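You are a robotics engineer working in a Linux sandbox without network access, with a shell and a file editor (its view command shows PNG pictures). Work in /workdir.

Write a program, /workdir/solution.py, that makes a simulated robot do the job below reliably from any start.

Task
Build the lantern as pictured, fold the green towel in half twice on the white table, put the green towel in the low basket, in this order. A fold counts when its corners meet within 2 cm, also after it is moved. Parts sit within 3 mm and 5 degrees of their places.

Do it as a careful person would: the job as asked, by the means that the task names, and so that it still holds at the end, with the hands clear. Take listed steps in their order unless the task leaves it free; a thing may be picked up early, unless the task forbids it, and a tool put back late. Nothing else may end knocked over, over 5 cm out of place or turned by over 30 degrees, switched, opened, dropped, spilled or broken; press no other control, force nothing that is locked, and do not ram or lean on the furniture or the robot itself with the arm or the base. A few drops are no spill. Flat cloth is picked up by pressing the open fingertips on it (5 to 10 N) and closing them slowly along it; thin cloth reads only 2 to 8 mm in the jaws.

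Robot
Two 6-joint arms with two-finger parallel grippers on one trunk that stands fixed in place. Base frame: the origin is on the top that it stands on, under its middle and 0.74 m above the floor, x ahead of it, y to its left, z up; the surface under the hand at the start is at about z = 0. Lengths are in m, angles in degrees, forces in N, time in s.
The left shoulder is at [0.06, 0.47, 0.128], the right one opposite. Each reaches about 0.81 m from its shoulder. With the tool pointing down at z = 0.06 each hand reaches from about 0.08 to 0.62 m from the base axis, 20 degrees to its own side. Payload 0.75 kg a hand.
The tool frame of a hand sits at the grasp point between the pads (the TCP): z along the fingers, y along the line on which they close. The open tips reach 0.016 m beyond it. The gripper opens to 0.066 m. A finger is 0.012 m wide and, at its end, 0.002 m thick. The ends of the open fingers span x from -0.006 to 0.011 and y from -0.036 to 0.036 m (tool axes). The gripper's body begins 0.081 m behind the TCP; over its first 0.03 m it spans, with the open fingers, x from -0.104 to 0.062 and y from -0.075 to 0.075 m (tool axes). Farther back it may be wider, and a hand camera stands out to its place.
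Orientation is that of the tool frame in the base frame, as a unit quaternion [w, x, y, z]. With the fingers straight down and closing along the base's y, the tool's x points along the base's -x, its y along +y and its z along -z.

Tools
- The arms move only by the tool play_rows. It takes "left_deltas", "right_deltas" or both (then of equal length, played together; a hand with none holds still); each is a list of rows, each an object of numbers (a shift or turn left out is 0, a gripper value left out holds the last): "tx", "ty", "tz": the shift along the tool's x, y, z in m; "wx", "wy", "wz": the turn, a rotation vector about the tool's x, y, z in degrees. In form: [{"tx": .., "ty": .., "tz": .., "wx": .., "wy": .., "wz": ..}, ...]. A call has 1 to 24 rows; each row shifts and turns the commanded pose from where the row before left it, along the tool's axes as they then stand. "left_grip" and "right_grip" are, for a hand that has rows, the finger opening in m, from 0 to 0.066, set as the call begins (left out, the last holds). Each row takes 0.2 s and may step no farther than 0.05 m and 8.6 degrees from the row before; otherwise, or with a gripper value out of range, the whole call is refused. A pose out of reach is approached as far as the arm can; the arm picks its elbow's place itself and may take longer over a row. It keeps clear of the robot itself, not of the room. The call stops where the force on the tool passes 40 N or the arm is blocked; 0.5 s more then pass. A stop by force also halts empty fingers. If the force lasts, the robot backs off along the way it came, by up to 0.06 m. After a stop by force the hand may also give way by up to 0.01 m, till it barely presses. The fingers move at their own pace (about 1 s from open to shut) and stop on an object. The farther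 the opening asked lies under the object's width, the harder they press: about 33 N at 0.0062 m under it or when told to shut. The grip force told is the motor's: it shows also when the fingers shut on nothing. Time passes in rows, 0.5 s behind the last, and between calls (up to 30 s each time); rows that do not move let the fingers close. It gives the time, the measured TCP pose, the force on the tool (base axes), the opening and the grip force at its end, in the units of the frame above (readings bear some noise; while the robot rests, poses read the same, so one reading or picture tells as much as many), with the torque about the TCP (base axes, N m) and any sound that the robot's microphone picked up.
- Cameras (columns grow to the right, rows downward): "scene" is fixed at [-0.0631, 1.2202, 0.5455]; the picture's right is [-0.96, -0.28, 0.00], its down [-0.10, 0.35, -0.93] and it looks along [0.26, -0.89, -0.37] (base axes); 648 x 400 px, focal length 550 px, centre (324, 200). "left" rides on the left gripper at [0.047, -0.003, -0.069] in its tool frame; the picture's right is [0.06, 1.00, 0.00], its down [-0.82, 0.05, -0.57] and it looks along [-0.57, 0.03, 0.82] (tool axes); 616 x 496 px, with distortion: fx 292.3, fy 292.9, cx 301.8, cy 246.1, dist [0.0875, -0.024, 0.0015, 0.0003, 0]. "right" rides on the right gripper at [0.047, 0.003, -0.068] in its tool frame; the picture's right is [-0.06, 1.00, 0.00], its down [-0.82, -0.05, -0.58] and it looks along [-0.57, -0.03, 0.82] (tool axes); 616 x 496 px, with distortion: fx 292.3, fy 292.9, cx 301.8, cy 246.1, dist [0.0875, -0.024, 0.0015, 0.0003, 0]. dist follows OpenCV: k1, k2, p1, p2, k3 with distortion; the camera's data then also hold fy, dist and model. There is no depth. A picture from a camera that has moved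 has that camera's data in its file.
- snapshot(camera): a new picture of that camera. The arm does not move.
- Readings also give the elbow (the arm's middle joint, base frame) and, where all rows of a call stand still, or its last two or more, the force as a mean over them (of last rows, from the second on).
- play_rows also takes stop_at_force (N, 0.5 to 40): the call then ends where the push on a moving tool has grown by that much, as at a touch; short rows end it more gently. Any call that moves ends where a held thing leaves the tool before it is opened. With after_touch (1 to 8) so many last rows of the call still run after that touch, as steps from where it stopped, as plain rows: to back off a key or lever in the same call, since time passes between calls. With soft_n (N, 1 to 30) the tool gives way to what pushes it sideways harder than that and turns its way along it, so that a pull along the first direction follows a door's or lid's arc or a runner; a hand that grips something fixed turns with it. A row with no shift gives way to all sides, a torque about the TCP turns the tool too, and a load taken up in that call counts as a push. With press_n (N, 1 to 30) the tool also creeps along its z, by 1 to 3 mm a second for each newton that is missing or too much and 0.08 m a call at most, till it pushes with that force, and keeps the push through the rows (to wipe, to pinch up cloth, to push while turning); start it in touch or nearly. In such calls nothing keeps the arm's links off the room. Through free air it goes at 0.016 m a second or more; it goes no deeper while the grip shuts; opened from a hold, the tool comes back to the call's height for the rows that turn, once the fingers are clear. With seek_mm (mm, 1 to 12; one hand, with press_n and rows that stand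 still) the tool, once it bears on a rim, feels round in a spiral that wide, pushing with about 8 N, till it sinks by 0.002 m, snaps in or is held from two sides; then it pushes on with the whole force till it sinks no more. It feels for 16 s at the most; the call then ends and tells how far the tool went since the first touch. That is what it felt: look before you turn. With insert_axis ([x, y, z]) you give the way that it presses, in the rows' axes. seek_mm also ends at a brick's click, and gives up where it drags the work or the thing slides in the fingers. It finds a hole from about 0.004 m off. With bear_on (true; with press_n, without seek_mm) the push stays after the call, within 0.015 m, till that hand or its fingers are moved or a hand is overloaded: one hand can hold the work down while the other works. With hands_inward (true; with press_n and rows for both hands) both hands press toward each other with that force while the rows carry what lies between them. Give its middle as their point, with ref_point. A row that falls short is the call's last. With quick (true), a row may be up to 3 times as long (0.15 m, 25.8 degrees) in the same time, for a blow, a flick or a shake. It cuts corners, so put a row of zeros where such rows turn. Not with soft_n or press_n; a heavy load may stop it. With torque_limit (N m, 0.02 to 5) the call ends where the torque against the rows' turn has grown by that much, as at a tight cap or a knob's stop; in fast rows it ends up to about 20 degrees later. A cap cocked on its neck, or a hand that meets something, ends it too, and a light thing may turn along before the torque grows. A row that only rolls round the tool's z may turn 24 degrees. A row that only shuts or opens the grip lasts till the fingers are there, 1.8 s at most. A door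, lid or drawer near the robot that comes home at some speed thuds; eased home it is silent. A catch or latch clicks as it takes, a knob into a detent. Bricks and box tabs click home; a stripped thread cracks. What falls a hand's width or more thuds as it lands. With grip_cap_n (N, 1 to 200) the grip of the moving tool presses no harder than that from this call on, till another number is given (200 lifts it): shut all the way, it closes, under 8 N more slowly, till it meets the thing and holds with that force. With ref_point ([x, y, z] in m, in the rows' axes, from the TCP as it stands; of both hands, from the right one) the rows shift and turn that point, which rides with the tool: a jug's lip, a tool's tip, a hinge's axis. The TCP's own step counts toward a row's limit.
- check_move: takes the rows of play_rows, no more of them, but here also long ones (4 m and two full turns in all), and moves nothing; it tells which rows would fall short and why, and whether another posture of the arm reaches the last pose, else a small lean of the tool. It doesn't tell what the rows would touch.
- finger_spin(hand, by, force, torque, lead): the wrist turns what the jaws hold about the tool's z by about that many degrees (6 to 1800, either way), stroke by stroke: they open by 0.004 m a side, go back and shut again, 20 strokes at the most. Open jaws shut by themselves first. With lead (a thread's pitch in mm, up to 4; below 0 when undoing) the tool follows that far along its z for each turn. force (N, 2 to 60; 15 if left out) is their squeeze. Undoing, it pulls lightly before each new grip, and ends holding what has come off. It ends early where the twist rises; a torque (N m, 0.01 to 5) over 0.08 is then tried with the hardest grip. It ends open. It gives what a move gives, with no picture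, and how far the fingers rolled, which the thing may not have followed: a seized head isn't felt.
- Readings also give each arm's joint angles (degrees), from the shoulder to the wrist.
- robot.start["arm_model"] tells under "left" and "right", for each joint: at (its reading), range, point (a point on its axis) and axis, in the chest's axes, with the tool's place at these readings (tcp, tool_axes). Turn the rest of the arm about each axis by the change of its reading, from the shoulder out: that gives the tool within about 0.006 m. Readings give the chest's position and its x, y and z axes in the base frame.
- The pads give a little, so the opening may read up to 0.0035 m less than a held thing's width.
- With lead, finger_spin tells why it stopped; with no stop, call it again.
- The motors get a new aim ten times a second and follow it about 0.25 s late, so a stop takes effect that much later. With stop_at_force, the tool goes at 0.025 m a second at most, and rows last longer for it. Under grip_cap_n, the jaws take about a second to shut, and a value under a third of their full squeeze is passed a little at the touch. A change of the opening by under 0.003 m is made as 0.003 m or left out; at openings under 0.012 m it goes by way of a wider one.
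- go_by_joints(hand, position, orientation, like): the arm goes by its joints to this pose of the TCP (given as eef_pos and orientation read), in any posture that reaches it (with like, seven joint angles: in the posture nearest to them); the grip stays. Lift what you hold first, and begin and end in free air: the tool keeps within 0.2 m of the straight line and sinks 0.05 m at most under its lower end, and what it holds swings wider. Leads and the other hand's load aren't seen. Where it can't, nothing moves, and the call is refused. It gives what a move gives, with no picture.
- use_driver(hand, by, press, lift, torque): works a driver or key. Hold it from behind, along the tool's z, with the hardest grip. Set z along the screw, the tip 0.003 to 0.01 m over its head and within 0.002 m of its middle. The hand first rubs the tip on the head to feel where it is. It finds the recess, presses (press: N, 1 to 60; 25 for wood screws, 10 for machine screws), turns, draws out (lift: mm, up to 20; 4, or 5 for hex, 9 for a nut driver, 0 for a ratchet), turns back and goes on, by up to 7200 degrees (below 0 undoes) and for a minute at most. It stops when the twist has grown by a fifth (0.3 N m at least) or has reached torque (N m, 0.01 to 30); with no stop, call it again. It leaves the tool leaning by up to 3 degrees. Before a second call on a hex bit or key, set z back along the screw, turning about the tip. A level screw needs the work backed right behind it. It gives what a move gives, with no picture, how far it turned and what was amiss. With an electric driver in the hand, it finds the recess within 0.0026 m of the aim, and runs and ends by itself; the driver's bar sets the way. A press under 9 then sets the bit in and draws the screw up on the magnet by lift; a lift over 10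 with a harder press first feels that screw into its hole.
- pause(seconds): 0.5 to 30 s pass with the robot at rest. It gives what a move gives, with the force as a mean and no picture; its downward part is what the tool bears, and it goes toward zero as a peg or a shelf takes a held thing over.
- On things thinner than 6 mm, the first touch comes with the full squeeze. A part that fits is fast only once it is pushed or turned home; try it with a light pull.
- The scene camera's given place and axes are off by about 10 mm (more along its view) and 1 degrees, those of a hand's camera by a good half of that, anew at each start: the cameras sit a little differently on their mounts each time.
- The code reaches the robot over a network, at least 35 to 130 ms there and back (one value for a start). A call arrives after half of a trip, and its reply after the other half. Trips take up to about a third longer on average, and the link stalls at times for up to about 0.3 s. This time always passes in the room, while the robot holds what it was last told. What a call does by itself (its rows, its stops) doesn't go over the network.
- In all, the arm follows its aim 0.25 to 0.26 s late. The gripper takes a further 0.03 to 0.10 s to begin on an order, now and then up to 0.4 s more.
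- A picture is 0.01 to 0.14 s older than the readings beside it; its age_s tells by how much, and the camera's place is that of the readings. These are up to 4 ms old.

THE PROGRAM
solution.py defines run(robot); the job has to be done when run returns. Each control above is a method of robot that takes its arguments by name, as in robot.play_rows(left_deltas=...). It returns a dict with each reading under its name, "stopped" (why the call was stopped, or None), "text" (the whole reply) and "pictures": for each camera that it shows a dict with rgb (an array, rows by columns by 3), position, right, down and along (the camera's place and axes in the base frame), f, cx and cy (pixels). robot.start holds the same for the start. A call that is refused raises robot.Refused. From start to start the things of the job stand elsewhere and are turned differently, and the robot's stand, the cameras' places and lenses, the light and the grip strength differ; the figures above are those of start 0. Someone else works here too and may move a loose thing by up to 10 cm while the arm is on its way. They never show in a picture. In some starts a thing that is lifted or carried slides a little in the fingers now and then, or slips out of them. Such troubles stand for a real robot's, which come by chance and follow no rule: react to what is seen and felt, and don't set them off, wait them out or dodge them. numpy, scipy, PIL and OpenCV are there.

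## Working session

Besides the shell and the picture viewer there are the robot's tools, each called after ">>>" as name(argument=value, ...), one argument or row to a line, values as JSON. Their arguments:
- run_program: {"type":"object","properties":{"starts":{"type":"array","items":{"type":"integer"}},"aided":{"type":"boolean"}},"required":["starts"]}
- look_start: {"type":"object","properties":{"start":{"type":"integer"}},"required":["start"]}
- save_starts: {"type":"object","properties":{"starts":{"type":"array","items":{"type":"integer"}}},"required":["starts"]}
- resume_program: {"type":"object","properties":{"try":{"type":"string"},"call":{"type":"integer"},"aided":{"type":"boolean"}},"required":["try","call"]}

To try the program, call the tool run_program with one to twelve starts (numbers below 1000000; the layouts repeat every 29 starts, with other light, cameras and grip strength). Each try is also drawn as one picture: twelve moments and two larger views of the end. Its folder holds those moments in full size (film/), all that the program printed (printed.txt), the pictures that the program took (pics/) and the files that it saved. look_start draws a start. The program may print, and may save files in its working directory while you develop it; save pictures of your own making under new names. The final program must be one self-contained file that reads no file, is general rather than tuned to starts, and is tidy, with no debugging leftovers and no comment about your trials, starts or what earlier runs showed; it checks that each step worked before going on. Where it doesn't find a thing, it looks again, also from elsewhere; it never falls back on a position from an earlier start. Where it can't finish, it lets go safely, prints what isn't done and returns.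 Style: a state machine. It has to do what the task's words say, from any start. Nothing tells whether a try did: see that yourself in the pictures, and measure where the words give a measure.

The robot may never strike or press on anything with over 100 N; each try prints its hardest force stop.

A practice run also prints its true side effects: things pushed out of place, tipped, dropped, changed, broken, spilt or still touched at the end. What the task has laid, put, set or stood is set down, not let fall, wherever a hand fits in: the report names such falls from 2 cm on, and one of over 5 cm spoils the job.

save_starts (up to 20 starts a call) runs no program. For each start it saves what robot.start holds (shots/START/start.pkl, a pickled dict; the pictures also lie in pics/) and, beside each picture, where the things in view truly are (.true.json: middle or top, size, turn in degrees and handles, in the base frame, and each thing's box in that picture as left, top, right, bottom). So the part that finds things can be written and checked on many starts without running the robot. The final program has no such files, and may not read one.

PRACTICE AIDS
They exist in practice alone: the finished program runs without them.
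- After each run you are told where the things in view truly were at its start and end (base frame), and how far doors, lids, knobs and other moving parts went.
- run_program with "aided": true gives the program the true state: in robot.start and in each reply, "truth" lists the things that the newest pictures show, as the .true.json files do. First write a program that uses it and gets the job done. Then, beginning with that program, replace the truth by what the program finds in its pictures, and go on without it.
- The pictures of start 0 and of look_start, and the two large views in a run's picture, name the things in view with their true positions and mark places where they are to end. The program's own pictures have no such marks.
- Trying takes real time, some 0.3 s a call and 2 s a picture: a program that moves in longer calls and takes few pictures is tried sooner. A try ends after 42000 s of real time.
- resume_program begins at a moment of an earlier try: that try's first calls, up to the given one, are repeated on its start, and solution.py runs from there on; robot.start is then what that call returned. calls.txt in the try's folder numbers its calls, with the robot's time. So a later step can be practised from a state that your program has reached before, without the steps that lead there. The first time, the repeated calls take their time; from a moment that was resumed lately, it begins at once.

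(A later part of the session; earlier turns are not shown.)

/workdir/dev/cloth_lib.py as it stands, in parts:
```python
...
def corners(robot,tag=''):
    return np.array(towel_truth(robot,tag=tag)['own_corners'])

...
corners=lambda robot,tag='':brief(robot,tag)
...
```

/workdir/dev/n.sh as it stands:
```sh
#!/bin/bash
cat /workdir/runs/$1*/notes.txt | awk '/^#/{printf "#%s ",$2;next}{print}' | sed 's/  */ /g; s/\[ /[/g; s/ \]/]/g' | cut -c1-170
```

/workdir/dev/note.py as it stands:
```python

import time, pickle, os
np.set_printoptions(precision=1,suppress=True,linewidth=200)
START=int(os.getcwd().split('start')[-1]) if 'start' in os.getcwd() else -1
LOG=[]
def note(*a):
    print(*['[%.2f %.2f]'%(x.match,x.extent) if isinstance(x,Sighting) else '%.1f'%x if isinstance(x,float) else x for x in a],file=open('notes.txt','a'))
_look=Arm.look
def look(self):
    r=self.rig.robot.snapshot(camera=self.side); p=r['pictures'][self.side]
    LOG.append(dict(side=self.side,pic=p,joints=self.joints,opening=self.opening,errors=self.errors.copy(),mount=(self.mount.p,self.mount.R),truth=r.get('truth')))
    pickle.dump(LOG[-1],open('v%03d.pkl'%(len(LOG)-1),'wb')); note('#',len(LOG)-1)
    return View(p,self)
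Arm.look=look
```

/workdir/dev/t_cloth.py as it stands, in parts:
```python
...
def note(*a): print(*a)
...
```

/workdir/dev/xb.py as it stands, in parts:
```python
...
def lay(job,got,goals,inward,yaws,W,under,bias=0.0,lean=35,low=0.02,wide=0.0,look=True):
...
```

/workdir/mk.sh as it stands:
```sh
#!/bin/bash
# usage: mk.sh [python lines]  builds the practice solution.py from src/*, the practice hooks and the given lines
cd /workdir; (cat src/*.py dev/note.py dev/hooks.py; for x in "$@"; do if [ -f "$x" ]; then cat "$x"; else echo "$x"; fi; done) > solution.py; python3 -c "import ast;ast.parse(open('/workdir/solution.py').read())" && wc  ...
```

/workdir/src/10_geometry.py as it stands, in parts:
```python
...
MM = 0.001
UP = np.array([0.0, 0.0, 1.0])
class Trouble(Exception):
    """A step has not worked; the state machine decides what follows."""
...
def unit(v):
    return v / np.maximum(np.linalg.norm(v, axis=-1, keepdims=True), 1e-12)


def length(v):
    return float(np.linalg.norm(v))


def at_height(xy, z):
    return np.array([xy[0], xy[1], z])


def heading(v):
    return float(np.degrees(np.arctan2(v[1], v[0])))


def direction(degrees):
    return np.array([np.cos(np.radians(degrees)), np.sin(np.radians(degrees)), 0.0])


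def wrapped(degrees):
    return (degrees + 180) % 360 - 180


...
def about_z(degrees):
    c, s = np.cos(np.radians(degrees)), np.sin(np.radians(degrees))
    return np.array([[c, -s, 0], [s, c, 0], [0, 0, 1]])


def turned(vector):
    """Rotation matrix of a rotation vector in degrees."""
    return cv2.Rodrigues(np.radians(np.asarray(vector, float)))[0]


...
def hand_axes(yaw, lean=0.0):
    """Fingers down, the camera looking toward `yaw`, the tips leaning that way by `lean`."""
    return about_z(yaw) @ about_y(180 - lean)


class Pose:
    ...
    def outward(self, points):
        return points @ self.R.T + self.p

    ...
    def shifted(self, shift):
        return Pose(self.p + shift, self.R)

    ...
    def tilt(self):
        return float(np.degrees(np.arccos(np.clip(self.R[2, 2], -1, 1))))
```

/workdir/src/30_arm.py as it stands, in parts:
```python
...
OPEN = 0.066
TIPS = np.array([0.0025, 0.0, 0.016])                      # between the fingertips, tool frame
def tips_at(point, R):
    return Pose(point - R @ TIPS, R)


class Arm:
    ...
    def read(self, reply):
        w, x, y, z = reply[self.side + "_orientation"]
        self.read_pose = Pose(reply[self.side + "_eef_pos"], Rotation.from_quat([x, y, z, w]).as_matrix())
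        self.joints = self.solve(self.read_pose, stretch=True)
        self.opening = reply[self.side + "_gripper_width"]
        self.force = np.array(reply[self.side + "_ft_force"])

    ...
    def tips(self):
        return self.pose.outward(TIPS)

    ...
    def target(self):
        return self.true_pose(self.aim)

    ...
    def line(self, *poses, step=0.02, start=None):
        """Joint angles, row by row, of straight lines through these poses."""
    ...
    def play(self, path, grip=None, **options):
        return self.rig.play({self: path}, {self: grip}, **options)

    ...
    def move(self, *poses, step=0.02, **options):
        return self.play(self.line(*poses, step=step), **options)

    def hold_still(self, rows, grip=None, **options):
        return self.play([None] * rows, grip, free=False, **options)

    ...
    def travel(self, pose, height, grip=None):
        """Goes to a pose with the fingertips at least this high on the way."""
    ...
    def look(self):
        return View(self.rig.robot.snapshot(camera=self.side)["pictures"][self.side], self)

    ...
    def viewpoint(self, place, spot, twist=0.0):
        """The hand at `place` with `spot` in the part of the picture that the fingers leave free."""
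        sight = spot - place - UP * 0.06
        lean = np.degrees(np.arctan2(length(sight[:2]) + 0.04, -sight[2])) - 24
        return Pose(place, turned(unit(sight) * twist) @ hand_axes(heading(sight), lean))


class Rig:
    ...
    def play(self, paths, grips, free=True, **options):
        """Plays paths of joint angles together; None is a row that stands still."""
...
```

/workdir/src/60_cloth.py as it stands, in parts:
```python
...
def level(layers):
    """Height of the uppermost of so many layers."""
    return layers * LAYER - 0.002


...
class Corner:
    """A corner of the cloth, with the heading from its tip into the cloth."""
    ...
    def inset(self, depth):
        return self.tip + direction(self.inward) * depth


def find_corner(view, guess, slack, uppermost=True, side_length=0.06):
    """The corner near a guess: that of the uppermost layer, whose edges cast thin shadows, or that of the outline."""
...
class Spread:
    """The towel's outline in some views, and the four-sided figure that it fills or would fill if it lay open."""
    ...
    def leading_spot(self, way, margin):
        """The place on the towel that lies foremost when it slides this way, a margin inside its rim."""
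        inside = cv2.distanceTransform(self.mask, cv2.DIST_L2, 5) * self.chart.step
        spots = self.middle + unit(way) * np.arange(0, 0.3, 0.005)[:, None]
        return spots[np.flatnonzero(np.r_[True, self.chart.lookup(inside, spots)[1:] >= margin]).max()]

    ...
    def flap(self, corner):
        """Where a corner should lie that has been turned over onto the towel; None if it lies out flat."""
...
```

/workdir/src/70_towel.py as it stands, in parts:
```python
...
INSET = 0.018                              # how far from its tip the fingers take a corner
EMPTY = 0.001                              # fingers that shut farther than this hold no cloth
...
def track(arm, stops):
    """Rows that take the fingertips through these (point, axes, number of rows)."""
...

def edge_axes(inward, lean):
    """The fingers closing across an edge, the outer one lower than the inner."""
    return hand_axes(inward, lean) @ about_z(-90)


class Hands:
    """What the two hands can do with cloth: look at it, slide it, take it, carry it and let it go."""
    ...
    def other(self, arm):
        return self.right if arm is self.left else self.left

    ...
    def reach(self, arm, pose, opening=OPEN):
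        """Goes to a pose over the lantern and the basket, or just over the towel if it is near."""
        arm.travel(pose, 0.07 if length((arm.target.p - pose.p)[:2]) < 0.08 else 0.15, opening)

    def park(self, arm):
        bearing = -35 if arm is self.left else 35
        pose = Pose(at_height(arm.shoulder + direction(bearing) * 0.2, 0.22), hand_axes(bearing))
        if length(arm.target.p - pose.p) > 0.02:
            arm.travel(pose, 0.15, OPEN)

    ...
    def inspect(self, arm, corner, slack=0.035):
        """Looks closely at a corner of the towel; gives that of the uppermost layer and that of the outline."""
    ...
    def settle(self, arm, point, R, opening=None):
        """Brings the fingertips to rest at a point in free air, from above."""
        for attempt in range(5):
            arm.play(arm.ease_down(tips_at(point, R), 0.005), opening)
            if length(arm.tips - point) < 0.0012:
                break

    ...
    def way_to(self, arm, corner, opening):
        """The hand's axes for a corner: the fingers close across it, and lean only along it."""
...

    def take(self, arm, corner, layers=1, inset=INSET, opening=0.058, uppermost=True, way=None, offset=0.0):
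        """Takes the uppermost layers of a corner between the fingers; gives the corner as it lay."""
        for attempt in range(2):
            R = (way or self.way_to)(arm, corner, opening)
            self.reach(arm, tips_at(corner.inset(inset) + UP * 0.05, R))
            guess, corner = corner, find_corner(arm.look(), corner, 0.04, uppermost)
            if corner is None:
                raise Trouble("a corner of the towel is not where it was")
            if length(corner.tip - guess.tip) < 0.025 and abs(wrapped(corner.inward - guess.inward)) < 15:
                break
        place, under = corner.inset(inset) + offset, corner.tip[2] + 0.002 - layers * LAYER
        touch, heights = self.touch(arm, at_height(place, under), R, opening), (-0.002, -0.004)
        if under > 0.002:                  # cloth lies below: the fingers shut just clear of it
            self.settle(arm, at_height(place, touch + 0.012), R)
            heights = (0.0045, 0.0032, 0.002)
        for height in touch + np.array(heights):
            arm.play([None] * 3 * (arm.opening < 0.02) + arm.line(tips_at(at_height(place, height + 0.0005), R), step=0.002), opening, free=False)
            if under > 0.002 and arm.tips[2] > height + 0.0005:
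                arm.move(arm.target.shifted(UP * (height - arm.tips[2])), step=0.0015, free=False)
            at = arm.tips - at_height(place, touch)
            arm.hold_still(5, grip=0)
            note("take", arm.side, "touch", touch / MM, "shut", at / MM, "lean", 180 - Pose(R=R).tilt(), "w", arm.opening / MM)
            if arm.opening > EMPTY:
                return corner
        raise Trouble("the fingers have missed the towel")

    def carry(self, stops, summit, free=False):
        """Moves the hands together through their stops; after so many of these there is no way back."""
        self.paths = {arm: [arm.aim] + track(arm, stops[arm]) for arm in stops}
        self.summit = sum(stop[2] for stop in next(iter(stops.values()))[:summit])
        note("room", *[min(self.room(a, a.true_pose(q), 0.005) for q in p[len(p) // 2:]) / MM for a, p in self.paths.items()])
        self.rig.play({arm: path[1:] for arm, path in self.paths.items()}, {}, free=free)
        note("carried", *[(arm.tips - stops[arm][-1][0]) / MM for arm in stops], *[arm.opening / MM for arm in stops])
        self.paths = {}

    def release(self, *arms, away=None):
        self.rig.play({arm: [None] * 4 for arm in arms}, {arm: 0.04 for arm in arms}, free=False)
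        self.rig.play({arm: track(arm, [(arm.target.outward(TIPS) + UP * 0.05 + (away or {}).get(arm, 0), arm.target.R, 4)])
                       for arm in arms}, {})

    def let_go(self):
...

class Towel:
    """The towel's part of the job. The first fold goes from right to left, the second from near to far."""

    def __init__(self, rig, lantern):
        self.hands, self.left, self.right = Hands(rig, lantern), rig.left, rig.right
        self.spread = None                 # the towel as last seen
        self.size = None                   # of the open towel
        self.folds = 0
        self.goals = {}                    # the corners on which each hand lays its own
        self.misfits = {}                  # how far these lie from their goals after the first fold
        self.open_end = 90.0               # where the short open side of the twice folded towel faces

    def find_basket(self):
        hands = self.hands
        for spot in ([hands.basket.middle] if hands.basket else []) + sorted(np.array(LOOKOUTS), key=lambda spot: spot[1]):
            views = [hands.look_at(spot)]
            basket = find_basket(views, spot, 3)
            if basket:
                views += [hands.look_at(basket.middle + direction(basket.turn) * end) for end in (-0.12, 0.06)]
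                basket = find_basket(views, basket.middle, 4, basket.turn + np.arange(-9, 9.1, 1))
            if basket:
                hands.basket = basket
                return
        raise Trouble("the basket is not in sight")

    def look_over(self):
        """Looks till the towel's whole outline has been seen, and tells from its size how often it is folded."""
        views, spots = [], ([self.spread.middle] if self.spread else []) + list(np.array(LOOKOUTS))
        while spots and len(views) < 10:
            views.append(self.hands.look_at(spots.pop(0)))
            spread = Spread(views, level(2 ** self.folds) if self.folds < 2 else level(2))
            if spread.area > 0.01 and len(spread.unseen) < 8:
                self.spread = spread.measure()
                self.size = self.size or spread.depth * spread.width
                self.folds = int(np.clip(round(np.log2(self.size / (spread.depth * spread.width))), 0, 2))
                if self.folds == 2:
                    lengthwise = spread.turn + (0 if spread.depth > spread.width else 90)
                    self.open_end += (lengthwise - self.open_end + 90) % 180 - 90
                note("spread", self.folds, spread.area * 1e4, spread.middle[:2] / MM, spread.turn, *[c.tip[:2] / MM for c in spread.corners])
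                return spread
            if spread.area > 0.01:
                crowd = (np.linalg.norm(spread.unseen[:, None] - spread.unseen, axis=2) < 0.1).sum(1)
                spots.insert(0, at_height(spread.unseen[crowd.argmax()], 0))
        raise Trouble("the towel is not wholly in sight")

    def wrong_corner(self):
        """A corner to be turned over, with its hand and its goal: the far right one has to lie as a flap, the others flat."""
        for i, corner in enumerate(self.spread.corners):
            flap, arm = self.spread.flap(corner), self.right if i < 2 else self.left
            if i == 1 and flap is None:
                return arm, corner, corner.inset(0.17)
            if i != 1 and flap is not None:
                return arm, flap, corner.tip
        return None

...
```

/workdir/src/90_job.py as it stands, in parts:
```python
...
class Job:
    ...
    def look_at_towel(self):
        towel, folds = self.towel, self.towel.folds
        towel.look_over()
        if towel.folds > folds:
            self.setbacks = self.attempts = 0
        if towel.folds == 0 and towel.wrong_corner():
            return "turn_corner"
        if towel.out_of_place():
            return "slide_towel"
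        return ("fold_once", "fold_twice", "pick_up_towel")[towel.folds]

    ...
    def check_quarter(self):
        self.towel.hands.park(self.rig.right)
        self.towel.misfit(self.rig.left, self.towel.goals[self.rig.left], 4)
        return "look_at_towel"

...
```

```bash
cd /workdir && cat src/50_lantern.py; cat dev/m.sh dev/t.sh dev/st.py dev/v.py
```

```text
# ---------------------------------------------------------------- building the lantern

SEAT = {FOOT: 0.0, CUP: 0.024, TEALIGHT: 0.0287, GLASS: 0.024, BAND: 0.024, CROWN: 0.088}    # above the table
MOUTH = {FOOT: 0.0, CUP: 0.030, TEALIGHT: 0.038, GLASS: 0.030, BAND: 0.094, CROWN: 0.094}   # where it enters
# Where the fingertips take each part: how far ahead of them its axis is, their height on it and its width there.
# The band is wider than the jaws open, so it is taken by a chord.
GRIP = {FOOT: (0.0, 0.025, 0.055), CUP: (0.0, 0.008, 0.045), TEALIGHT: (0.0, 0.010, 0.038),
        GLASS: (0.0, 0.050, 0.062), BAND: (0.019, 0.003, 0.065), CROWN: (0.0, 0.008, 0.064)}
BAND_SQUEEZE = 0.0626                                      # a harder grip would shoot it out of the jaws
CLEAR_HEIGHT = 0.135

# Looks over the left arm's side of the table: bearing, reach, height, yaw from the bearing, lean.
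SURVEY = [(-35, 0.33, 0.23, 0, 15), (-65, 0.33, 0.23, 0, 10), (-75, 0.17, 0.22, -15, -3), (-35, 0.16, 0.22, 0, -3),
          (5, 0.17, 0.22, 10, -3), (0, 0.33, 0.23, 0, 15), (-5, 0.36, 0.21, -75, 10), (-25, 0.44, 0.20, -110, 5),
          (-55, 0.42, 0.20, 80, 10), (-65, 0.30, 0.19, 60, 20)]
SURVEY_AGAIN = [(-45, 0.42, 0.2, 20, 10), (-20, 0.42, 0.2, 0, 10), (5, 0.42, 0.2, 10, 10), (25, 0.28, 0.22, 0, 5),
                (-15, 0.25, 0.2, 30, 0), (-55, 0.24, 0.2, -30, 0), (-70, 0.38, 0.2, -50, 5), (-80, 0.26, 0.2, -45, 5),
                (-40, 0.30, 0.2, 150, 0), (-60, 0.44, 0.2, 0, 5)]


def hand_hull(opening):
    """Points on the outside of the hand, tool frame."""
    half = opening / 2 / MM
    fingers = [(x + (x - 2.5) * share * 1.3, side * (half + 3 + 19 * share), 16 - 44 * share)
               for x in (-6, 2.5, 11) for side in (1, -1) for share in (0, 0.25, 0.5, 1, 1.5)]
    body = [(x, y, -81) for x in (-35, 0, 35) for y in (-75, -40, 0, 40, 75)]
    ends = [(x, y, z) for x, z in ((-104, -81), (-70, -81), (45, -52), (66, -62)) for y in (-25, 0, 25)]
    return np.array(fingers + body + ends) * MM


def clearance(points, posts):
    """Least distance of points from upright posts (x, y, radius, height)."""
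    aside = np.linalg.norm(points[:, None, :2] - posts[:, :2], axis=2) - posts[:, 2]
    above = points[:, 2:] - posts[:, 3]
    return np.where((aside > 0) & (above > 0), np.hypot(aside, above), np.maximum(aside, above)).min()


class Lantern:
    """The left arm's work: it finds the parts and fits them together one by one."""

    def __init__(self, rig):
        self.rig, self.arm = rig, rig.left
        self.places = {}                   # where each loose part, and the foot, stands
        self.fitted = []                   # parts that sit on the foot
        self.views, self.ground = [], None
        self.held = None                   # pose of the part in the hand, tool frame
        self.taken_at = None               # the hand's pose when it took that part
        self.width, self.lean, self.tries = 0.0, 0.0, 0
        self.foot_lost = False

    def stack(self, foot=None):
        foot = self.places[FOOT] if foot is None else foot
        return {shape: Pose(foot + UP * SEAT[shape]) for shape in [FOOT] + self.fitted}

    def standing(self, but=None):
        things = {**{shape: Pose(place) for shape, place in self.places.items()}, **self.stack()}
        return {shape: pose for shape, pose in things.items() if shape is not but}

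    def look_around(self, stations):
        views = []
        for bearing, reach, height, yaw, lean in stations:
            place = at_height(self.arm.shoulder + direction(bearing) * reach, height)
            self.arm.travel(Pose(place, hand_axes(bearing + yaw, lean)), CLEAR_HEIGHT, OPEN)
            views.append(self.arm.look())
        return views

    def sightings_in(self, views, slack):
        for view in views:
            view.place()
        found = [sight(view, shape, Pose(place), self.standing(but=shape), slack, least=0.72)
                 for view in views for shape, place in self.places.items()]
        return [s for s in found if s and s.extent > 0.4 and colour_fits(s)]

    def survey(self):
        """Finds all parts and calibrates the left arm on them."""
        views = self.look_around(SURVEY)
        self.arm.get_to_know_camera(views)
        for slack, stations in ((0.06, []), (0.015, []), (0.015, SURVEY_AGAIN)):
            views += self.look_around(stations)
            for view in views:
                view.place()
            sightings = agreed([s for view in views for s in spot_parts(view, PARTS, slack)], 1.2 * slack)
            if len(sightings) < 6:
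                raise Trouble("hardly any of the lantern's parts are in sight")
            self.places = calibrate([self.arm], sightings, {})
            if slack < 0.05 and len(self.places) == len(PARTS):
                self.views = views
                return
        raise Trouble("some of the lantern's parts are not in sight")

    def calibrate_other_arm(self, arm):
        """The right arm looks at the same parts, so that both arms agree on where things are."""
        nearest = sorted(self.places.values(), key=lambda place: place[1])
        views = []
        for i, (bearing, reach, height, twist) in enumerate([(55, 0.33, 0.25, 0), (70, 0.45, 0.17, -35), (62, 0.56, 0.24, 35),
                                                             (50, 0.52, 0.27, -30), (72, 0.55, 0.16, 30), (65, 0.42, 0.30, 0),
                                                             (75, 0.28, 0.16, 30)]):
            place = at_height(arm.shoulder + direction(bearing) * reach, height)
            pose = arm.viewpoint(place, nearest[i % 3], twist)
            if arm.reaches(pose):
                arm.go(pose, OPEN)
                views.append(arm.look())
        arm.get_to_know_camera(views)
        for view in views:
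            view.place()
        sightings = [s for view in views for s in spot_parts(view, PARTS, 0.08)]
        sightings = [s for s in sightings if length(s.pose.p - self.places[s.shape]) < 0.11]
        if len(sightings) < 3:
            raise Trouble("the right hand does not see the lantern's parts")
        calibrate([arm], sightings, self.places)
        sightings = self.sightings_in(self.views + views, 0.01)
        self.places.update(calibrate([self.arm, arm], sightings, {}))
        for view in self.views:
            view.place()
        self.ground = Ground(self.views, self.places, self.arm.shoulder)

    def gripping(self, shape, place, yaw, lean):
        """The hand's pose when it holds the part that stands at `place`."""
        ahead, height, _ = GRIP[shape]
        height += 0.004 * np.sin(np.radians(abs(lean)))
        return tips_at(place - direction(yaw) * ahead + UP * height, hand_axes(yaw, lean))

    def opening_for(self, shape):
        return min(OPEN, GRIP[shape][2] + 0.012)

    def best_way(self, shape, place, leans, headroom=0.06):
        """The yaw and lean at which the hand takes a part at `place` with the most room around it."""
        posts = [(*pose.p[:2], other.radius, pose.p[2] + other.height) for other, pose in self.standing(but=shape).items()
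                 if length((pose.p - place)[:2]) > 0.01]
        base = self.arm.shoulder[:2]
        posts = np.array(posts + [(*base, 0.11, 0.012), (*base, 0.06, 0.2), (0, 0, 0.05, 0.5)])
        hull, bearing = hand_hull(self.opening_for(shape)), self.arm.bearing(place)
        best_lean, widest = (-10, 160) if shape is BAND else (0, 130)
        ways = []
        for lean in leans:
            for turn in np.arange(-widest, widest, 10) + 3.7 * self.tries % 10:
                pose = self.gripping(shape, place, bearing + turn, lean)
                joints = [self.arm.joints_for(p, margin=5) for p in (pose, pose.shifted(UP * headroom))]
                if all(q is not None and q[2] > 36 for q in joints):
                    points = pose.outward(hull)
                    room = min(clearance(points, posts), 0.02) + min(self.ground.chart.lookup(self.ground.room, points).min(), 0.02) / 2
                    awkward = 0.04 * abs(turn) + (0.7 if shape is BAND else 0.5 if lean < 0 else 0.2) * abs(lean - best_lean)
                    ways.append((room / MM - awkward, bearing + turn, lean))
        if not ways:
            raise Trouble(f"the {shape.name} is out of reach")
        return max(ways)[1:]

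    def find_foot(self, view, slack, in_hand=None):
        """Sights the foot under the parts that sit on it; a large slack searches the table round about."""
        def others(foot):
            things = {**self.standing(), **self.stack(foot), **(in_hand or {})}
            return {shape: pose for shape, pose in things.items() if shape is not FOOT}

        place = self.places[FOOT]
        if slack > 0.02 and len(Outline(view, FOOT, Pose(place), others(place)).points) >= 14:
            shifts = Chart((-slack, -slack), (slack, slack), 0.003).points().reshape(-1, 3)
            place = best_shift(view, FOOT, Pose(place), others(place), shifts, 0.003).p
        found = sight(view, FOOT, Pose(place), others(place), min(slack, 0.012), least=0.75)
        if found and found.extent > 0.2 and abs(found.pose.p[2]) < 0.006:
            self.places[FOOT], self.foot_lost = found.pose.p, False
            note("foot", found.pose.p / MM, found)
            return True
        return False

    def look_for(self, shape):
        """Looks for a part that is not where it was: from near by, then from all over."""
        arm, was = self.arm, self.places[shape]
        stations = sorted(SURVEY + SURVEY_AGAIN, key=lambda s: length(
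            (arm.shoulder + direction(s[0]) * s[1] + direction(s[0] + s[3]) * 0.08 - was)[:2]))
        for station in stations:
            view, = self.look_around([station])
            found = [s for s in spot_parts(view, PARTS, 0.012) if s.shape is shape]
            if found:
                self.places[shape] = at_height(found[0].pose.p, 0)
            if self.find_foot(view, 0.12) if shape is FOOT else found:
                return
        raise Trouble(f"the {shape.name} is not in sight")

    def carrying_height(self, shape, goal):
        """How high the fingertips go on the way: only as high as it takes, in case the part should slip."""
        way = np.linspace(self.arm.tips[:2], goal[:2], 12)
        tops = [pose.p[2] + other.height for other, pose in self.standing(but=shape).items()
                if np.linalg.norm(way - pose.p[:2], axis=1).min() < 0.17]
        return max(tops + [0.02]) + 0.022 + GRIP[shape][1]

    def site(self):
        """Where to build: a spot with room round it, in easy reach and well away from the towel."""
        spots = self.ground.chart.points().reshape(-1, 3)
        reach = np.linalg.norm(spots[:, :2] - self.arm.shoulder[:2], axis=1)
        gaps = np.min([np.linalg.norm(spots - place, axis=1) - shape.radius
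                       for shape, place in self.places.items() if shape is not FOOT], axis=0) - FOOT.radius
        room = self.ground.room.ravel()
        merit = (2 * np.minimum(gaps, 0.045) + np.minimum(spots[:, 1] - self.ground.towel_side, 0.24) + 0.5 * np.minimum(room, 0.12)
                 - 0.3 * np.maximum(np.abs(reach - 0.32) - 0.05, 0))
        staying = np.linalg.norm(spots - self.places[FOOT], axis=1) < 0.005
        usable = (gaps > 0.015) & (room > 0.06) & (self.ground.bare_room.ravel() > 0.03) & (0.2 < reach) & (reach < 0.45)
        return spots[np.where(staying, merit + 0.015, np.where(usable, merit, -1)).argmax()]

    def pick(self, shape):
        arm, place = self.arm, self.places[shape]
        level = place[2] if place[2] > 0.01 else 0.0
        self.tries += 1
        yaw, self.lean = self.best_way(shape, place, range(-20, 36, 5))
        back = -direction(yaw) * (0.005 if shape is BAND else 0.0)       # the band is nudged into the jaws
        over = UP * (shape.height - GRIP[shape][1] + 0.004)
        lookout = self.gripping(shape, place + over, yaw, self.lean) * Pose([0.012, 0, -0.045])
        arm.travel(lookout, CLEAR_HEIGHT, self.opening_for(shape))
        for slack in (0.012, 0.003):
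            found = sight(arm.look(), shape, Pose(place), self.standing(but=shape), slack, least=0.55)
            if not found:
                self.look_for(shape)
                raise Trouble(f"the {shape.name} has been moved")
            ray = found.pose.p - found.view.camera.p
            place = found.pose.p + ray * (np.clip(found.pose.p[2], level - 0.002, level + 0.004) - found.pose.p[2]) / ray[2]
            hover = self.gripping(shape, place + over + back, yaw, self.lean)
            note("pick", shape.name, yaw, self.lean, place / MM, found)
            for attempt in range(6):
                miss = (hover.outward(TIPS) - arm.tips) @ about_z(yaw)
                if length(miss) < 0.002 and abs(miss[1]) < max(0.0005, (self.opening_for(shape) - GRIP[shape][2]) / 5):
                    break
                arm.play(arm.ease_down(hover, 0.005))
                if slack > 0.01:
                    break
        self.places[shape] = place
        grip = self.gripping(shape, place, yaw, self.lean)
        arm.move(grip.shifted(back), grip.shifted(-1.4 * back), step=0.003, free=False)
        for attempt in range(3):
            high = arm.tips[2] - grip.outward(TIPS)[2]
            if abs(high) < 0.001:
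                break
            if high > 0.005:
                raise Trouble(f"a finger has come down on the {shape.name}")
            arm.move(arm.target.shifted(-UP * high), step=0.001, free=False)
        if shape is BAND:
            place = self.places[BAND] = at_height(arm.tips + direction(yaw) * GRIP[BAND][0], place[2])
        arm.hold_still(5, grip=BAND_SQUEEZE if shape is BAND else 0)
        self.held, self.taken_at, self.width = arm.pose.inverse() * Pose(place), arm.target, arm.opening
        note("gripped", arm.opening / MM, (arm.pose.p - arm.target.p) / MM, arm.force)
        if abs(arm.opening - GRIP[shape][2]) > (0.0008 if shape is BAND else 0.005):
            raise Trouble(f"the fingers have missed the {shape.name}")
        arm.move(arm.target.shifted(UP * 0.04), step=0.01)
        self.measure_held(shape, arm.look(), 0.005)

    def is_holding(self):
        least = BAND_SQUEEZE + 0.0006 if self.width > BAND_SQUEEZE + 0.0015 else max(0.03, self.width - 0.003)
        return self.held is not None and least < self.arm.opening < self.width + 0.002

    def measure_held(self, shape, view, slack=0.004):
        found = sight(view, shape, view.tool * self.held, self.standing(but=shape), slack, lean=1.5, least=0.5)
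        if not found or not self.is_holding():
            raise Trouble(f"the {shape.name} is not held as it should be")
        self.held = view.tool.inverse() * found.pose
        note("held", self.held.p / MM, found.pose.R[:2, 2] * 57.3, found, self.arm.opening / MM)

    def measure_seat(self, shape, view, slack):
        """The lantern's axis at table level, from the outlines of the foot and the glass; None if neither shows."""
        in_hand = {shape: view.tool * self.held}
        seen = self.find_foot(view, slack, in_hand)
        found = [self.places[FOOT]] if seen else []
        foot, things = self.places[FOOT], {**self.standing(), **in_hand}
        glass = GLASS in self.fitted and sight(view, GLASS, things.pop(GLASS), things, least=0.6)
        if glass and glass.extent > 0.2:
            ray = glass.pose.outward(UP * GLASS.height) - view.camera.p
            rim = view.camera.p + ray * (foot[2] + SEAT[GLASS] + GLASS.height - view.camera.p[2]) / ray[2]
            note("glass", rim / MM, glass)
            if length((rim - foot)[:2]) < 0.004:
                found.append(at_height(rim, foot[2]))
        return np.mean(found, axis=0) if found else None

    def upright(self, yaw):
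        """The hand's axes that have the held part upright."""
        R = hand_axes(yaw, self.lean)
        return turned(np.degrees(np.cross(R @ self.held.R[:, 2], UP))) @ R

    def holding_at(self, place, R):
        return Pose(place - R @ self.held.p, R)

    def let_go(self, shape):
        arm = self.arm
        start = arm.target.shifted(UP * np.clip(arm.pose.p[2] - arm.target.p[2], 0.0, 0.01))
        if length(start.p - arm.target.p) > 0.001:
            arm.move(start.shifted(-UP * 0.0005), free=False)
        for attempt in range(3):
            arm.hold_still(3, grip=self.opening_for(shape))
            if arm.opening > self.opening_for(shape) - (0.0005 if shape is BAND else 0.003):
                break
            arm.hold_still(2, grip=arm.opening - 0.005)        # the gripper ignores an order that changes too little
        self.held = None
        away = -unit(at_height(start.R[:, 2] - start.R[:, 0], 0))
        if shape is BAND:
            start = start.shifted(away * 0.025 + UP * 0.002)
        arm.move(start, start.shifted(UP * 0.02), start.shifted(UP * 0.05 + away * 0.001 * max(self.lean, 0)), step=0.006)

    def put_back(self, shape):
        """Frees the hand; a part that it still holds goes back where it was taken."""
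        arm = self.arm
        arm.hold_still(1)
        if self.is_holding() and length(arm.target.p - self.taken_at.p) > 0.003:
            arm.travel(self.taken_at.shifted(UP * 0.02), self.carrying_height(shape, self.taken_at.p))
            arm.move(self.taken_at, step=0.004, free=False)
        self.let_go(shape)

    def set_down(self, shape, place):
        arm = self.arm
        R = self.upright(self.best_way(shape, place, [self.lean])[0])
        arm.travel(self.holding_at(place + UP * 0.02, R), self.carrying_height(shape, place))
        self.measure_held(shape, arm.look())
        arm.move(self.holding_at(place - UP * 0.003, R), step=0.003, free=False)
        self.places[shape] = at_height((arm.pose * self.held).p, 0)
        self.let_go(shape)

    def lookouts(self, shape, view):
        """Poses near that of the view from which the foot should show beside the held part, the best first."""
        rated = []
        for shift in Chart((-0.12, -0.12), (0.13, 0.13), 0.06).points(0.05).reshape(-1, 3):
            pose = view.tool.shifted(shift)
            if self.arm.reaches(pose) and self.ground.chart.lookup(self.ground.room, pose.p[None]) > 0.08:
                things = {**self.stack(self.places[FOOT] - shift), shape: view.tool * self.held}
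                outline = Outline(view, FOOT, things.pop(FOOT), things)
                shown = view.shows(outline.pixels).sum() if len(outline.pixels) else 0
                rated.append((shown / outline.whole - 1.5 * length(shift), pose))
        return [pose for _, pose in sorted(rated, key=lambda entry: -entry[0])[:4]]

    def carry_to_lantern(self, shape):
        """Brings the held part over the lantern, also if that has been moved; gives the hand's yaw and the axis."""
        arm = self.arm
        top = max(SEAT[other] + other.height for other in self.stack())
        for attempt in range(3):
            foot = self.places[FOOT]
            yaw, _ = self.best_way(shape, foot + UP * SEAT[shape], [self.lean], top + 0.03 - SEAT[shape])
            over = self.holding_at(foot + UP * (top + 0.02), self.upright(yaw))
            arm.travel(over, self.carrying_height(shape, foot))
            view = arm.look()
            self.measure_held(shape, view)
            if self.find_foot(view, 0.012, {shape: view.tool * self.held}):
                return yaw, self.places[FOOT]
            for lookout in self.lookouts(shape, view):
                arm.go(lookout)
                view = arm.look()
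                if self.find_foot(view, 0.12, {shape: view.tool * self.held}):
                    break
            else:
                break
            if length(self.places[FOOT] - foot) < 0.01:
                return yaw, self.places[FOOT]
        self.foot_lost = True
        raise Trouble("the foot is not where it was")

    def fit(self, shape):
        """Pecks at the seat, in a widening search, till the part goes in; then lowers it home."""
        arm = self.arm
        yaw, axis = self.carry_to_lantern(shape)
        top = max(SEAT[other] + other.height for other in self.stack())
        nudge = np.zeros(3)

        def height():
            return (arm.pose * self.held).p[2] - axis[2]

        for attempt in range(12):
            R = self.upright(yaw)
            arm.play(arm.ease_down(self.holding_at(axis + nudge + UP * max(top, MOUTH[shape] + 0.004), R), 0.005))
            view = arm.look()
            self.measure_held(shape, view)
            nudge = 0.5 * nudge - 0.6 * at_height((arm.pose * self.held).p - axis, 0)
            measured = self.measure_seat(shape, view, 0.003)
            axis = axis if measured is None else measured
            aim = axis + nudge + direction(137.5 * attempt) * 0.0008 * np.sqrt(max(0, attempt - 1))
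            arm.play(arm.ease_down(self.holding_at(aim + UP * (MOUTH[shape] - 0.005), R), 0.010), free=False)
            note("peck", ((arm.pose * self.held).p - axis - UP * MOUTH[shape]) / MM, arm.force)
            if height() > MOUTH[shape] - 0.002:
                continue
            for depth in (0.004, 0.007):
                arm.move(self.holding_at(aim + UP * (SEAT[shape] - depth), R), step=0.003, free=False)
                note("down", ((arm.pose * self.held).p - axis - UP * SEAT[shape]) / MM, arm.force, arm.opening / MM)
                if height() > SEAT[shape] - depth + 0.0015:
                    break
            else:
                self.foot_lost = True
                raise Trouble(f"the {shape.name} meets no seat")
            if not self.is_holding():
                raise Trouble(f"the {shape.name} has slipped")
            if height() < SEAT[shape] + 0.0015:
                self.let_go(shape)
                return
        raise Trouble(f"the {shape.name} does not go in")

    def band_shows(self, view):
        """Whether the lower end of the glass, seen from the side, is covered by something dark."""
        foot = self.places[FOOT]
        spokes = np.array([direction(heading(view.camera.p - foot) + angle) for angle in range(-50, 51, 5)])
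        band, glass = (np.median([sample(view.light, view.project(foot + spokes * radius + UP * (SEAT[BAND] + z)))[:, 0] for z in heights])
                       for radius, heights in ((BAND.radius, (0.012, 0.014)), (GLASS.radius, (0.024, 0.03))))
        note("band", band * 100, glass * 100)
        return band < 0.5 * glass

    def is_seated(self, shape):
        """Looks whether the part sits in its place; one that lies askew on the lantern is noted as loose there."""
        arm = self.arm
        for turn in (None, 0, 50, -50):
            if turn is not None:
                yaw = arm.bearing(self.places[FOOT]) + turn
                back, height = (0.11, 0.09) if shape is BAND else (0.05, 0.15)
                pose = arm.viewpoint(self.places[FOOT] - direction(yaw) * back + UP * height, self.places[FOOT] + UP * SEAT[shape])
                if not arm.reaches(pose, pose.shifted(UP * 0.06)):
                    continue
                arm.travel(pose, CLEAR_HEIGHT)
            elif shape is BAND:
                continue
            view = arm.look()
            if not self.find_foot(view, 0.006, {shape: Pose(self.places[FOOT] + UP * SEAT[shape])}):
                continue
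            if shape is BAND:
                return self.band_shows(view)
            seat = self.places[FOOT] + UP * SEAT[shape]
            found = sight(view, shape, Pose(seat), self.standing(but=shape), 0.004, lean=3, least=0.65)
            note("after", found and (found.pose.p - seat) / MM, found and found.pose.tilt(), found)
            if found and found.extent > 0.3 and found.pose.p[2] > seat[2] - 0.003 and (shape is GLASS or colour_fits(found)):
                if length((found.pose.p - seat)[:2]) < 0.004 and found.pose.p[2] < seat[2] + 0.0025 and found.pose.tilt() < 4:
                    return True
                if turn is not None:
                    self.places[shape] = found.pose.p
                    return False
        return False

    def accept(self, shape):
        self.fitted.append(shape)
        del self.places[shape]
#!/bin/bash
/workdir/dev/n.sh $1 | grep -vE "^(#[0-9]* )*(way|room|corner|spread)" | sed 's/| out.* top/top/' | cut -c1-150 | tail -${2:-40}
#!/bin/bash
# short log of the towel stage of a run
/workdir/dev/n.sh $1 | sed -n '/== find_basket\|== look_at_towel\|== fold\|== pick_up\|== check_half\|== slide_t\|== turn_c\|== mend\|== lay_in\|== check_q\|== check_b/,$p' | sed 's/^\(#[0-9]* \)*//' | grep -E "${2:-TRUTH|==|take|^w|carried|room|misfit|slid|TROUBLE|STOPPED|pressed|shut}" | sed 's/ | out.*//' | head -${3:-60}
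import sys,glob,re
# one line per start: corner misfits (c0,c1,c3 against c2) after each step, and the grips
for d in sorted(glob.glob('/workdir/runs/%s*'%sys.argv[1])):
    st=''; out=[]; ws=[]
    for l in open(d+'/notes.txt'):
        l=re.sub(' +',' ',l).replace('[ ','[').replace(' ]',']')
        if l.startswith('=='): st=l.split()[1]; call=l.split()[-3]
        elif l.startswith('take'): ws.append(l.split()[1][0]+l.split()[-1])
        elif l.startswith('shut'): ws.append('w'+l.split()[-1])
        elif l.startswith('TROUBLE') and any(k in st for k in ('corner','towel','fold','half','quart','basket')): ws.append('!')
        elif l.startswith('misfit'): out.append('  seen'+l[l.index('['):].strip().replace('.',''))
        elif l.startswith('TRUTH'):
            r=[tuple(map(int,p.split(','))) for p in l.split('| rel ')[1].split(' |')[0].split()]
            top=l.split('top ')[1].split()[0]
            if st in('fold_once','mend_half'): t='e0 %d,%d e1 %d,%d'%(r[0][0]-r[2][0],r[0][1]-r[2][1],*r[1])
            elif st=='turn_corner': t='top '+top
            else: t=' '.join('%d,%d'%p for p in r)
            if st=='slide_towel' and max(map(abs,r[2]))>250: t=''
            out.append('\n   %s@%s %s %s'%(st,call,' '.join(ws),t) if t else ' slide'); ws=[]
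    print(d.split('_')[-1],''.join(out))
import sys; sys.path.insert(0,'/workdir/dev')
from lib import *
def loadv(run,i,rig=None):
    run=glob.glob(f'/workdir/runs/{run}*')[0]; d=pickle.load(open(f'{run}/v{i:03d}.pkl','rb'))
    rig=rig or Rig(FakeRobot(int(run.split('start')[1]))); a=getattr(rig,d['side'])
    a.errors=d['errors']; a.mount=Pose(*d['mount']); a.joints=d['joints']; a.opening=d['opening']
    v=View(d['pic'],a); v.truth=d.get('truth'); return v
def whole(v,label='',k=0.75):
    im=cv2.resize(cv2.rotate(rgb8(v),cv2.ROTATE_180),None,fx=k,fy=k,interpolation=cv2.INTER_AREA); cv2.putText(im,str(label),(4,16),0,0.55,(0,255,255),1); return im
if __name__=='__main__':
    tiles([whole(loadv(sys.argv[1],int(i)),i,float(sys.argv[3])) for i in sys.argv[4:]],int(sys.argv[2]))
```

```bash
cd /workdir && cp src/70_towel.py dev/70_orderA.py && cp src/90_job.py dev/90_orderA.py && python3 - <<'EOF'
s=open('src/70_towel.py').read()
head,rest=s.split("class Towel:")
head=head.replace('''def edge_axes(inward, lean):
    """The fingers closing across an edge, the outer one lower than the inner."""
    return hand_axes(inward, lean) @ about_z(-90)
''','''class Pinch:
    """A hand's hold on an edge of the towel: the outer finger stands on the table beside it, the inner one on the cloth."""

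    def __init__(self, arm, inward, facing, aside, opening):
        self.arm, self.inward, self.opening = arm, inward, opening
        self.facing = facing               # where the camera looks, from the inward heading
        self.aside = aside                 # how far along the edge the hold is from the corner, to the left looking inward
        self.depth = opening - 0.005       # how far from the edge the inner finger stands

    @property
    def along(self):
        return direction(self.inward)

    @property
    def across(self):
        return direction(self.inward + 90)

    def axes(self, lean):
        """The hand with its fingertips leaning inward."""
        return turned(-self.across * lean) @ hand_axes(self.inward + self.facing)
''')
a=head.index("    def take(self"); b=head.index("    def carry(self")
head=head[:a]+'''    def take(self, arm, corner):
        """Takes a corner that lies on top of the towel between the fingers; gives the corner as it lay."""
        opening = 0.058
        for attempt in range(2):
            R = self.way_to(arm, corner, opening)
            self.reach(arm, tips_at(corner.inset(INSET) + UP * 0.05, R))
            guess, corner = corner, find_corner(arm.look(), corner, 0.04)
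            if corner is None:
                raise Trouble("a corner of the towel is not where it was")
            if length(corner.tip - guess.tip) < 0.025 and abs(wrapped(corner.inward - guess.inward)) < 15:
                break
        place = corner.inset(INSET)
        touch = self.touch(arm, place - UP * 0.003, R, opening)
        self.settle(arm, at_height(place, touch + 0.012), R)
        for height in touch + np.array([0.0045, 0.0032, 0.002]):       # the fingers shut just clear of the cloth below
            arm.play([None] * 3 * (arm.opening < 0.02) + arm.line(tips_at(at_height(place, height + 0.0005), R), step=0.002), opening, free=False)
            if arm.tips[2] > height + 0.0005:
                arm.move(arm.target.shifted(UP * (height - arm.tips[2])), step=0.0015, free=False)
            at = arm.tips - at_height(place, touch)
            arm.hold_still(5, grip=0)
            note("take", arm.side, "touch", touch / MM, "shut", at / MM, "lean", 180 - Pose(R=R).tilt(), "w", arm.opening / MM)
            if arm.opening > EMPTY:
                return corner
        raise Trouble("the fingers have missed the towel")

    def straddle(self, pinch, corner, layers):
        """Sets the open fingers astride the edge beside a corner and presses them down."""
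        arm, lean = pinch.arm, np.degrees(np.arctan2(layers * 0.0035, pinch.opening))
        R, height = pinch.axes(lean), level((layers + 1) // 2)
        ahead = pinch.aside * np.sign(pinch.facing) < 0            # whether the corner lies before the camera
        for attempt in range(2):
            beside = pinch.aside if ahead else np.clip(pinch.aside, -0.02, 0.02)
            self.reach(arm, tips_at(at_height(corner.tip, 0.08) + pinch.across * beside + pinch.along * 0.01, R))
            view = arm.look()
            guess, corner = corner, find_corner(view, Corner(at_height(corner.tip, height), corner.inward), 0.035, uppermost=False)
            if corner is None:
                raise Trouble("a corner of the towel is not where it was")
            if length((corner.tip - guess.tip)[:2]) < 0.025:
                break
        edge = at_height(corner.tip, 0) + pinch.across * pinch.aside
        rim = Pose(edge, about_z(pinch.inward)).inward(np.pad(Spread([view], height).rim, ((0, 0), (0, 1))))
        rim = rim[(np.abs(rim[:, 1]) < 0.008) & (np.abs(rim[:, 0]) < 0.02), 0]
        edge += pinch.along * (rim.mean() - 0.001 if len(rim) else 0.0)
        middle = edge + pinch.along * (pinch.depth - pinch.opening / 2)
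        touch = self.touch(arm, middle + UP * layers * 0.002, R, pinch.opening)
        arm.move(tips_at(at_height(middle, touch - 0.003), R), step=0.002, free=False)
        pinch.depth, pinch.aside = (arm.tips - edge) @ pinch.along + pinch.opening / 2, (arm.tips - corner.tip) @ pinch.across
        note("pinch", arm.side, "off", (edge - corner.tip) @ pinch.along / MM, "touch", touch / MM, "a", pinch.depth / MM, "side", pinch.aside / MM, arm.force)

    def shut(self, arms, layers):
        self.rig.play({arm: [None] * 5 for arm in arms}, {arm: 0 for arm in arms}, free=False)
        note("shut", *[arm.opening / MM for arm in arms])
        if any(arm.opening < EMPTY * layers ** 1.3 for arm in arms):
            raise Trouble("the fingers have missed the towel")

'''+head[b:]
head=head.replace('''    def release(self, *arms, away=None):
        self.rig.play({arm: [None] * 4 for arm in arms}, {arm: 0.04 for arm in arms}, free=False)
        self.rig.play({arm: track(arm, [(arm.target.outward(TIPS) + UP * 0.05 + (away or {}).get(arm, 0), arm.target.R, 4)])
                       for arm in arms}, {})
''','''    def release(self, *arms, opening=0.04, away=UP * 0.05):
        self.rig.play({arm: [None] * 4 for arm in arms}, {arm: opening for arm in arms}, free=False)
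        self.rig.play({arm: track(arm, [(arm.target.outward(TIPS) + away, arm.target.R, 5)]) for arm in arms}, {})
''')
towel='''class Towel:
    """The towel's part of the job. The first fold goes from far to near, the second from left to right."""

    def __init__(self, rig, lantern):
        self.hands, self.left, self.right = Hands(rig, lantern), rig.left, rig.right
        self.spread = None                 # the towel as last seen
        self.size = None                   # of the open towel
        self.folds = 0
        self.goals = {}                    # the corners on which each hand has laid its own
        self.pinch = None                  # the hold by which the folded towel is carried

'''
a=rest.index("    def find_basket"); b=rest.index("    def wrong_corner")
towel+=rest[a:b].replace('''                if self.folds == 2:
                    lengthwise = spread.turn + (0 if spread.depth > spread.width else 90)
                    self.open_end += (lengthwise - self.open_end + 90) % 180 - 90
''','').replace("level(2 ** self.folds) if self.folds < 2 else level(2)","level(min(self.folds + 1, 2))")
towel+='''    def flaps(self):
        """The corners that lie turned over on the open towel, each with the place where it belongs."""
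        flaps = [(self.spread.flap(corner), corner.tip) for corner in self.spread.corners]
        return [(flap, place) for flap, place in flaps if flap]

    def open_flap(self):
        hands, (corner, goal) = self.hands, self.flaps()[-1]
        arm = self.left if goal[1] > self.spread.middle[1] else self.right
        hands.park(hands.other(arm))
        start = hands.take(arm, corner).tip
        way, half, R = unit(at_height(goal - start, 0)), length(goal - start) / 2, arm.target.R
        hands.carry({arm: [(at_height(start + way * (half - 0.015), max(half - 0.025, 0.035)), R, 6),
                           (at_height(goal - way * min(0.065, 0.8 * half), 0.035), turned(direction(heading(way) + 90) * 15) @ R, 7)]}, 1)
        hands.release(arm)

    def place(self):
        """Where the towel's middle should lie for the next step: in reach, and clear of the basket and the lantern."""
        basket, half = self.hands.basket, self.spread.width / 2
        rim = basket.frame.outward(np.array([[-1, 1, 0], [1, 1, 0]]) * [basket.LENGTH / 2, basket.WIDTH / 2, 0])[:, 1].max()
        right_end = max(min(-0.16, self.hands.lantern[1] - 0.13 - 2 * half), rim + 0.065)
        return np.array([(0.325, 0.275, 0.275)[self.folds], right_end + half, 0.0])

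    def out_of_place(self):
        off = np.abs(self.place() - self.spread.middle)[:2]
        return (off > ((0.015, 0.015), (0.045, 0.025), (0.07, 0.05))[self.folds]).any() or abs(self.spread.turn) > (8, 12, 25)[self.folds]

    def slide(self):
        place, middle, turn = self.place(), self.spread.middle, -self.spread.turn
        way = place - middle
        if length(way) < 0.03 and abs(turn) > 5:                   # it is turned by drawing one end aside
            way = direction(self.spread.turn + 90) * np.sign(way[1])
        grip = middle if self.folds == 2 else self.spread.leading_spot(way, 0.038)
        self.hands.slide(grip, place + about_z(turn) @ (grip - middle), turn, 2 ** self.folds)
        self.spread.middle = place

    def fold(self, pinches, corners, goals, span, aim, lean):
        """Pinches an edge beside its corners, lifts it upright, sights the goals again and lays it down on them."""
        hands, layers = self.hands, 2 ** self.folds
        for pinch, corner in zip(pinches, corners):
            hands.straddle(pinch, corner, layers)
        arms, rows = [pinch.arm for pinch in pinches], int(span / 0.035)
        hands.shut(arms, layers)
        self.goals = {pinch.arm: Corner(goal.tip - pinch.along * pinch.opening / 3, goal.inward) for pinch, goal in zip(pinches, goals)}

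        def stop(pinch, height, lean, rows, back=0.0):
            """The fingertips with so much of the cloth hanging from them, the rest lying where it belongs."""
            height = min(height, span / 2 - pinch.depth)
            place = (at_height(self.goals[pinch.arm].tip, height + 0.002 + 0.006 * layers) + pinch.across * (pinch.aside + aim[1])
                     + pinch.along * (aim[0] - pinch.depth - height - back))
            return place, pinch.axes(lean), rows

        hands.carry({pinch.arm: [(at_height(pinch.arm.tips, 0.025) + pinch.along * 0.015, pinch.arm.target.R, 3),
                                 stop(pinch, span, 12, rows, back=0.01)] for pinch in pinches}, 2, free=True)
        for arm, goal in self.goals.items():
            self.goals[arm] = find_corner(arm.look(), goal, 0.04, uppermost=False) or goal
            note("goal", arm.side, (self.goals[arm].tip - goal.tip)[:2] / MM)
        hands.carry({pinch.arm: [stop(pinch, span, 10, 2), stop(pinch, 0.05, -0.6 * lean, rows),
                                 stop(pinch, 0.015 + 0.005 * layers, -lean, 5)] for pinch in pinches}, 0)
        hands.release(*arms, opening=0.03, away=pinches[0].along * 0.04 + UP * 0.035)

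    def fold_once(self):
        near_right, far_right, far_left, near_left = self.spread.corners
        inward = self.spread.turn + 180
        pinches = [Pinch(self.right, inward, -90, -0.018, 0.045), Pinch(self.left, inward, 90, 0.018, 0.045)]
        self.fold(pinches, (far_right, far_left), (near_right, near_left), self.spread.depth, AIM1, 35)

    def fold_twice(self):
        near_right, _, _, near_left = self.spread.corners
        self.hands.park(self.right)
        self.fold([Pinch(self.left, self.spread.turn - 90, -90, 0.06, 0.055)], [near_left], [near_right], self.spread.width, AIM2, 10)

    def misfit(self, arm, goal, layers):
        """How far the uppermost corner lies from the lowest, which is taken to lie where it lay if it doesn't show."""
        top, outline = self.hands.inspect(arm, Corner(at_height(goal.tip, level(layers)), goal.inward))
        if top is None or outline is None:
            raise Trouble("a corner of the fold is not to be seen")
        note("misfit", arm.side, (top.tip - outline.tip)[:2] / MM, (top.tip - goal.tip)[:2] / MM)
        return at_height(top.tip - goal.tip, 0)

    def check_half(self):
        return [self.misfit(arm, goal, 2) for arm, goal in self.goals.items()]

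    def check_quarter(self):
        self.hands.park(self.left)
        return self.misfit(self.right, self.goals[self.left], 4)

    def pick_up(self):
        """Takes all four layers by their open end, beside the corners, and lifts them."""
        hands, arm = self.hands, self.right
        hands.park(self.left)
        self.pinch = pinch = Pinch(arm, self.spread.turn + 90, -90, -ASIDE, OPEN)
        hands.straddle(pinch, self.spread.corners[0], 4)
        hands.shut([arm], 4)
        hands.carry({arm: [(at_height(arm.tips, 0.065) + pinch.along * 0.025, arm.target.R, 5)]}, 1, free=True)
        arm.look()

    def lay_in(self):
        hands, arm, pinch = self.hands, self.right, self.pinch
        R, start = arm.target.R, at_height(arm.tips, 0) + pinch.along * 0.09
        centred = self.spread.depth / 2 + pinch.aside

        def over_basket(x, share, z, rows):
            pinch.inward = hands.basket.turn
            return hands.basket.frame.outward(np.array([x, centred * share, z])), pinch.axes(12), rows

        hands.carry({arm: [(start + UP * 0.22, R, 8), (start + UP * 0.33, R, 4), over_basket(0.04, 0.25, 0.33, 16)]}, 0, free=True)
        eye = self.left.shoulder + unit(hands.basket.middle - self.left.shoulder) * 0.42
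        self.left.travel(self.left.viewpoint(at_height(eye, 0.26), hands.basket.middle), 0.15, OPEN)
        seen = find_basket([self.left.look()], hands.basket.middle, 3, hands.basket.turn + np.arange(-30, 31, 1.5))
        if seen and length(seen.middle - hands.basket.middle) > 0.03:
            hands.basket = seen
        hands.carry({arm: [over_basket(*stop) for stop in ((0.13, 0.25, 0.235, 7), (0.09, 0.3, 0.195, 4), (0.01, 0.5, 0.115, 6),
                                                           (-0.08, 0.75, 0.04, 6), (-0.095, 0.75, 0.024, 3))]}, 0)
        hands.release(arm, opening=0.05, away=UP * 0.1)


AIM1, AIM2, ASIDE = (0.025, 0.006), (0.028, 0.0), 0.04
'''
open('src/70_towel.py','w').write(head+towel)
j=open('src/90_job.py').read()
j=j.replace("towel.wrong_corner()","towel.flaps()").replace("turn_corner","open_flap").replace('''        self.towel.hands.park(self.rig.right)
        self.towel.misfit(self.rig.left, self.towel.goals[self.rig.left], 4)
''','''        self.towel.check_quarter()
''')
open('src/90_job.py','w').write(j)
for f in ('dev/hooks.py','dev/st.py','dev/t.sh'):
    t=open(f).read().replace('turn_corner','open_flap').replace('turn_c','open_f'); open(f,'w').write(t)
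EOF
cat dev/n.sh; cat dev/from031.py; ls runs | tail -20; grep -h "== turn_corner" runs/068*/notes.txt | head -3
```

```text
#!/bin/bash
cat /workdir/runs/$1*/notes.txt | awk '/^#/{printf "#%s ",$2;next}{print}' | sed 's/  */ /g; s/\[ /[/g; s/ \]/]/g' | cut -c1-170
def PATCH(job):
    tints(job,RESUME[0]); job.towel=None; job.state='find_basket'
060_start107
061_start107
062_start107
063_start107
064_start107
065_start104
066_start104
067_start104
068_start114
068_start115
068_start116
068_start117
068_start118
068_start119
068_start120
068_start121
069_start120
070_start120
071_start120
072_start120
== turn_corner call 196 real 380
== turn_corner call 201 real 360
== turn_corner call 197 real 372
```

```bash
cd /workdir && cat > dev/r068.py <<'EOF'
RESUME=('068_start%d'%START,{114:196,116:201,117:197,118:206,119:193,120:193,121:207}[START])
def PATCH(job):
    job.state='open_flap'; job.towel.goals={}
EOF
./mk.sh dev/r068.py
```

```text
2015 solution.py
```

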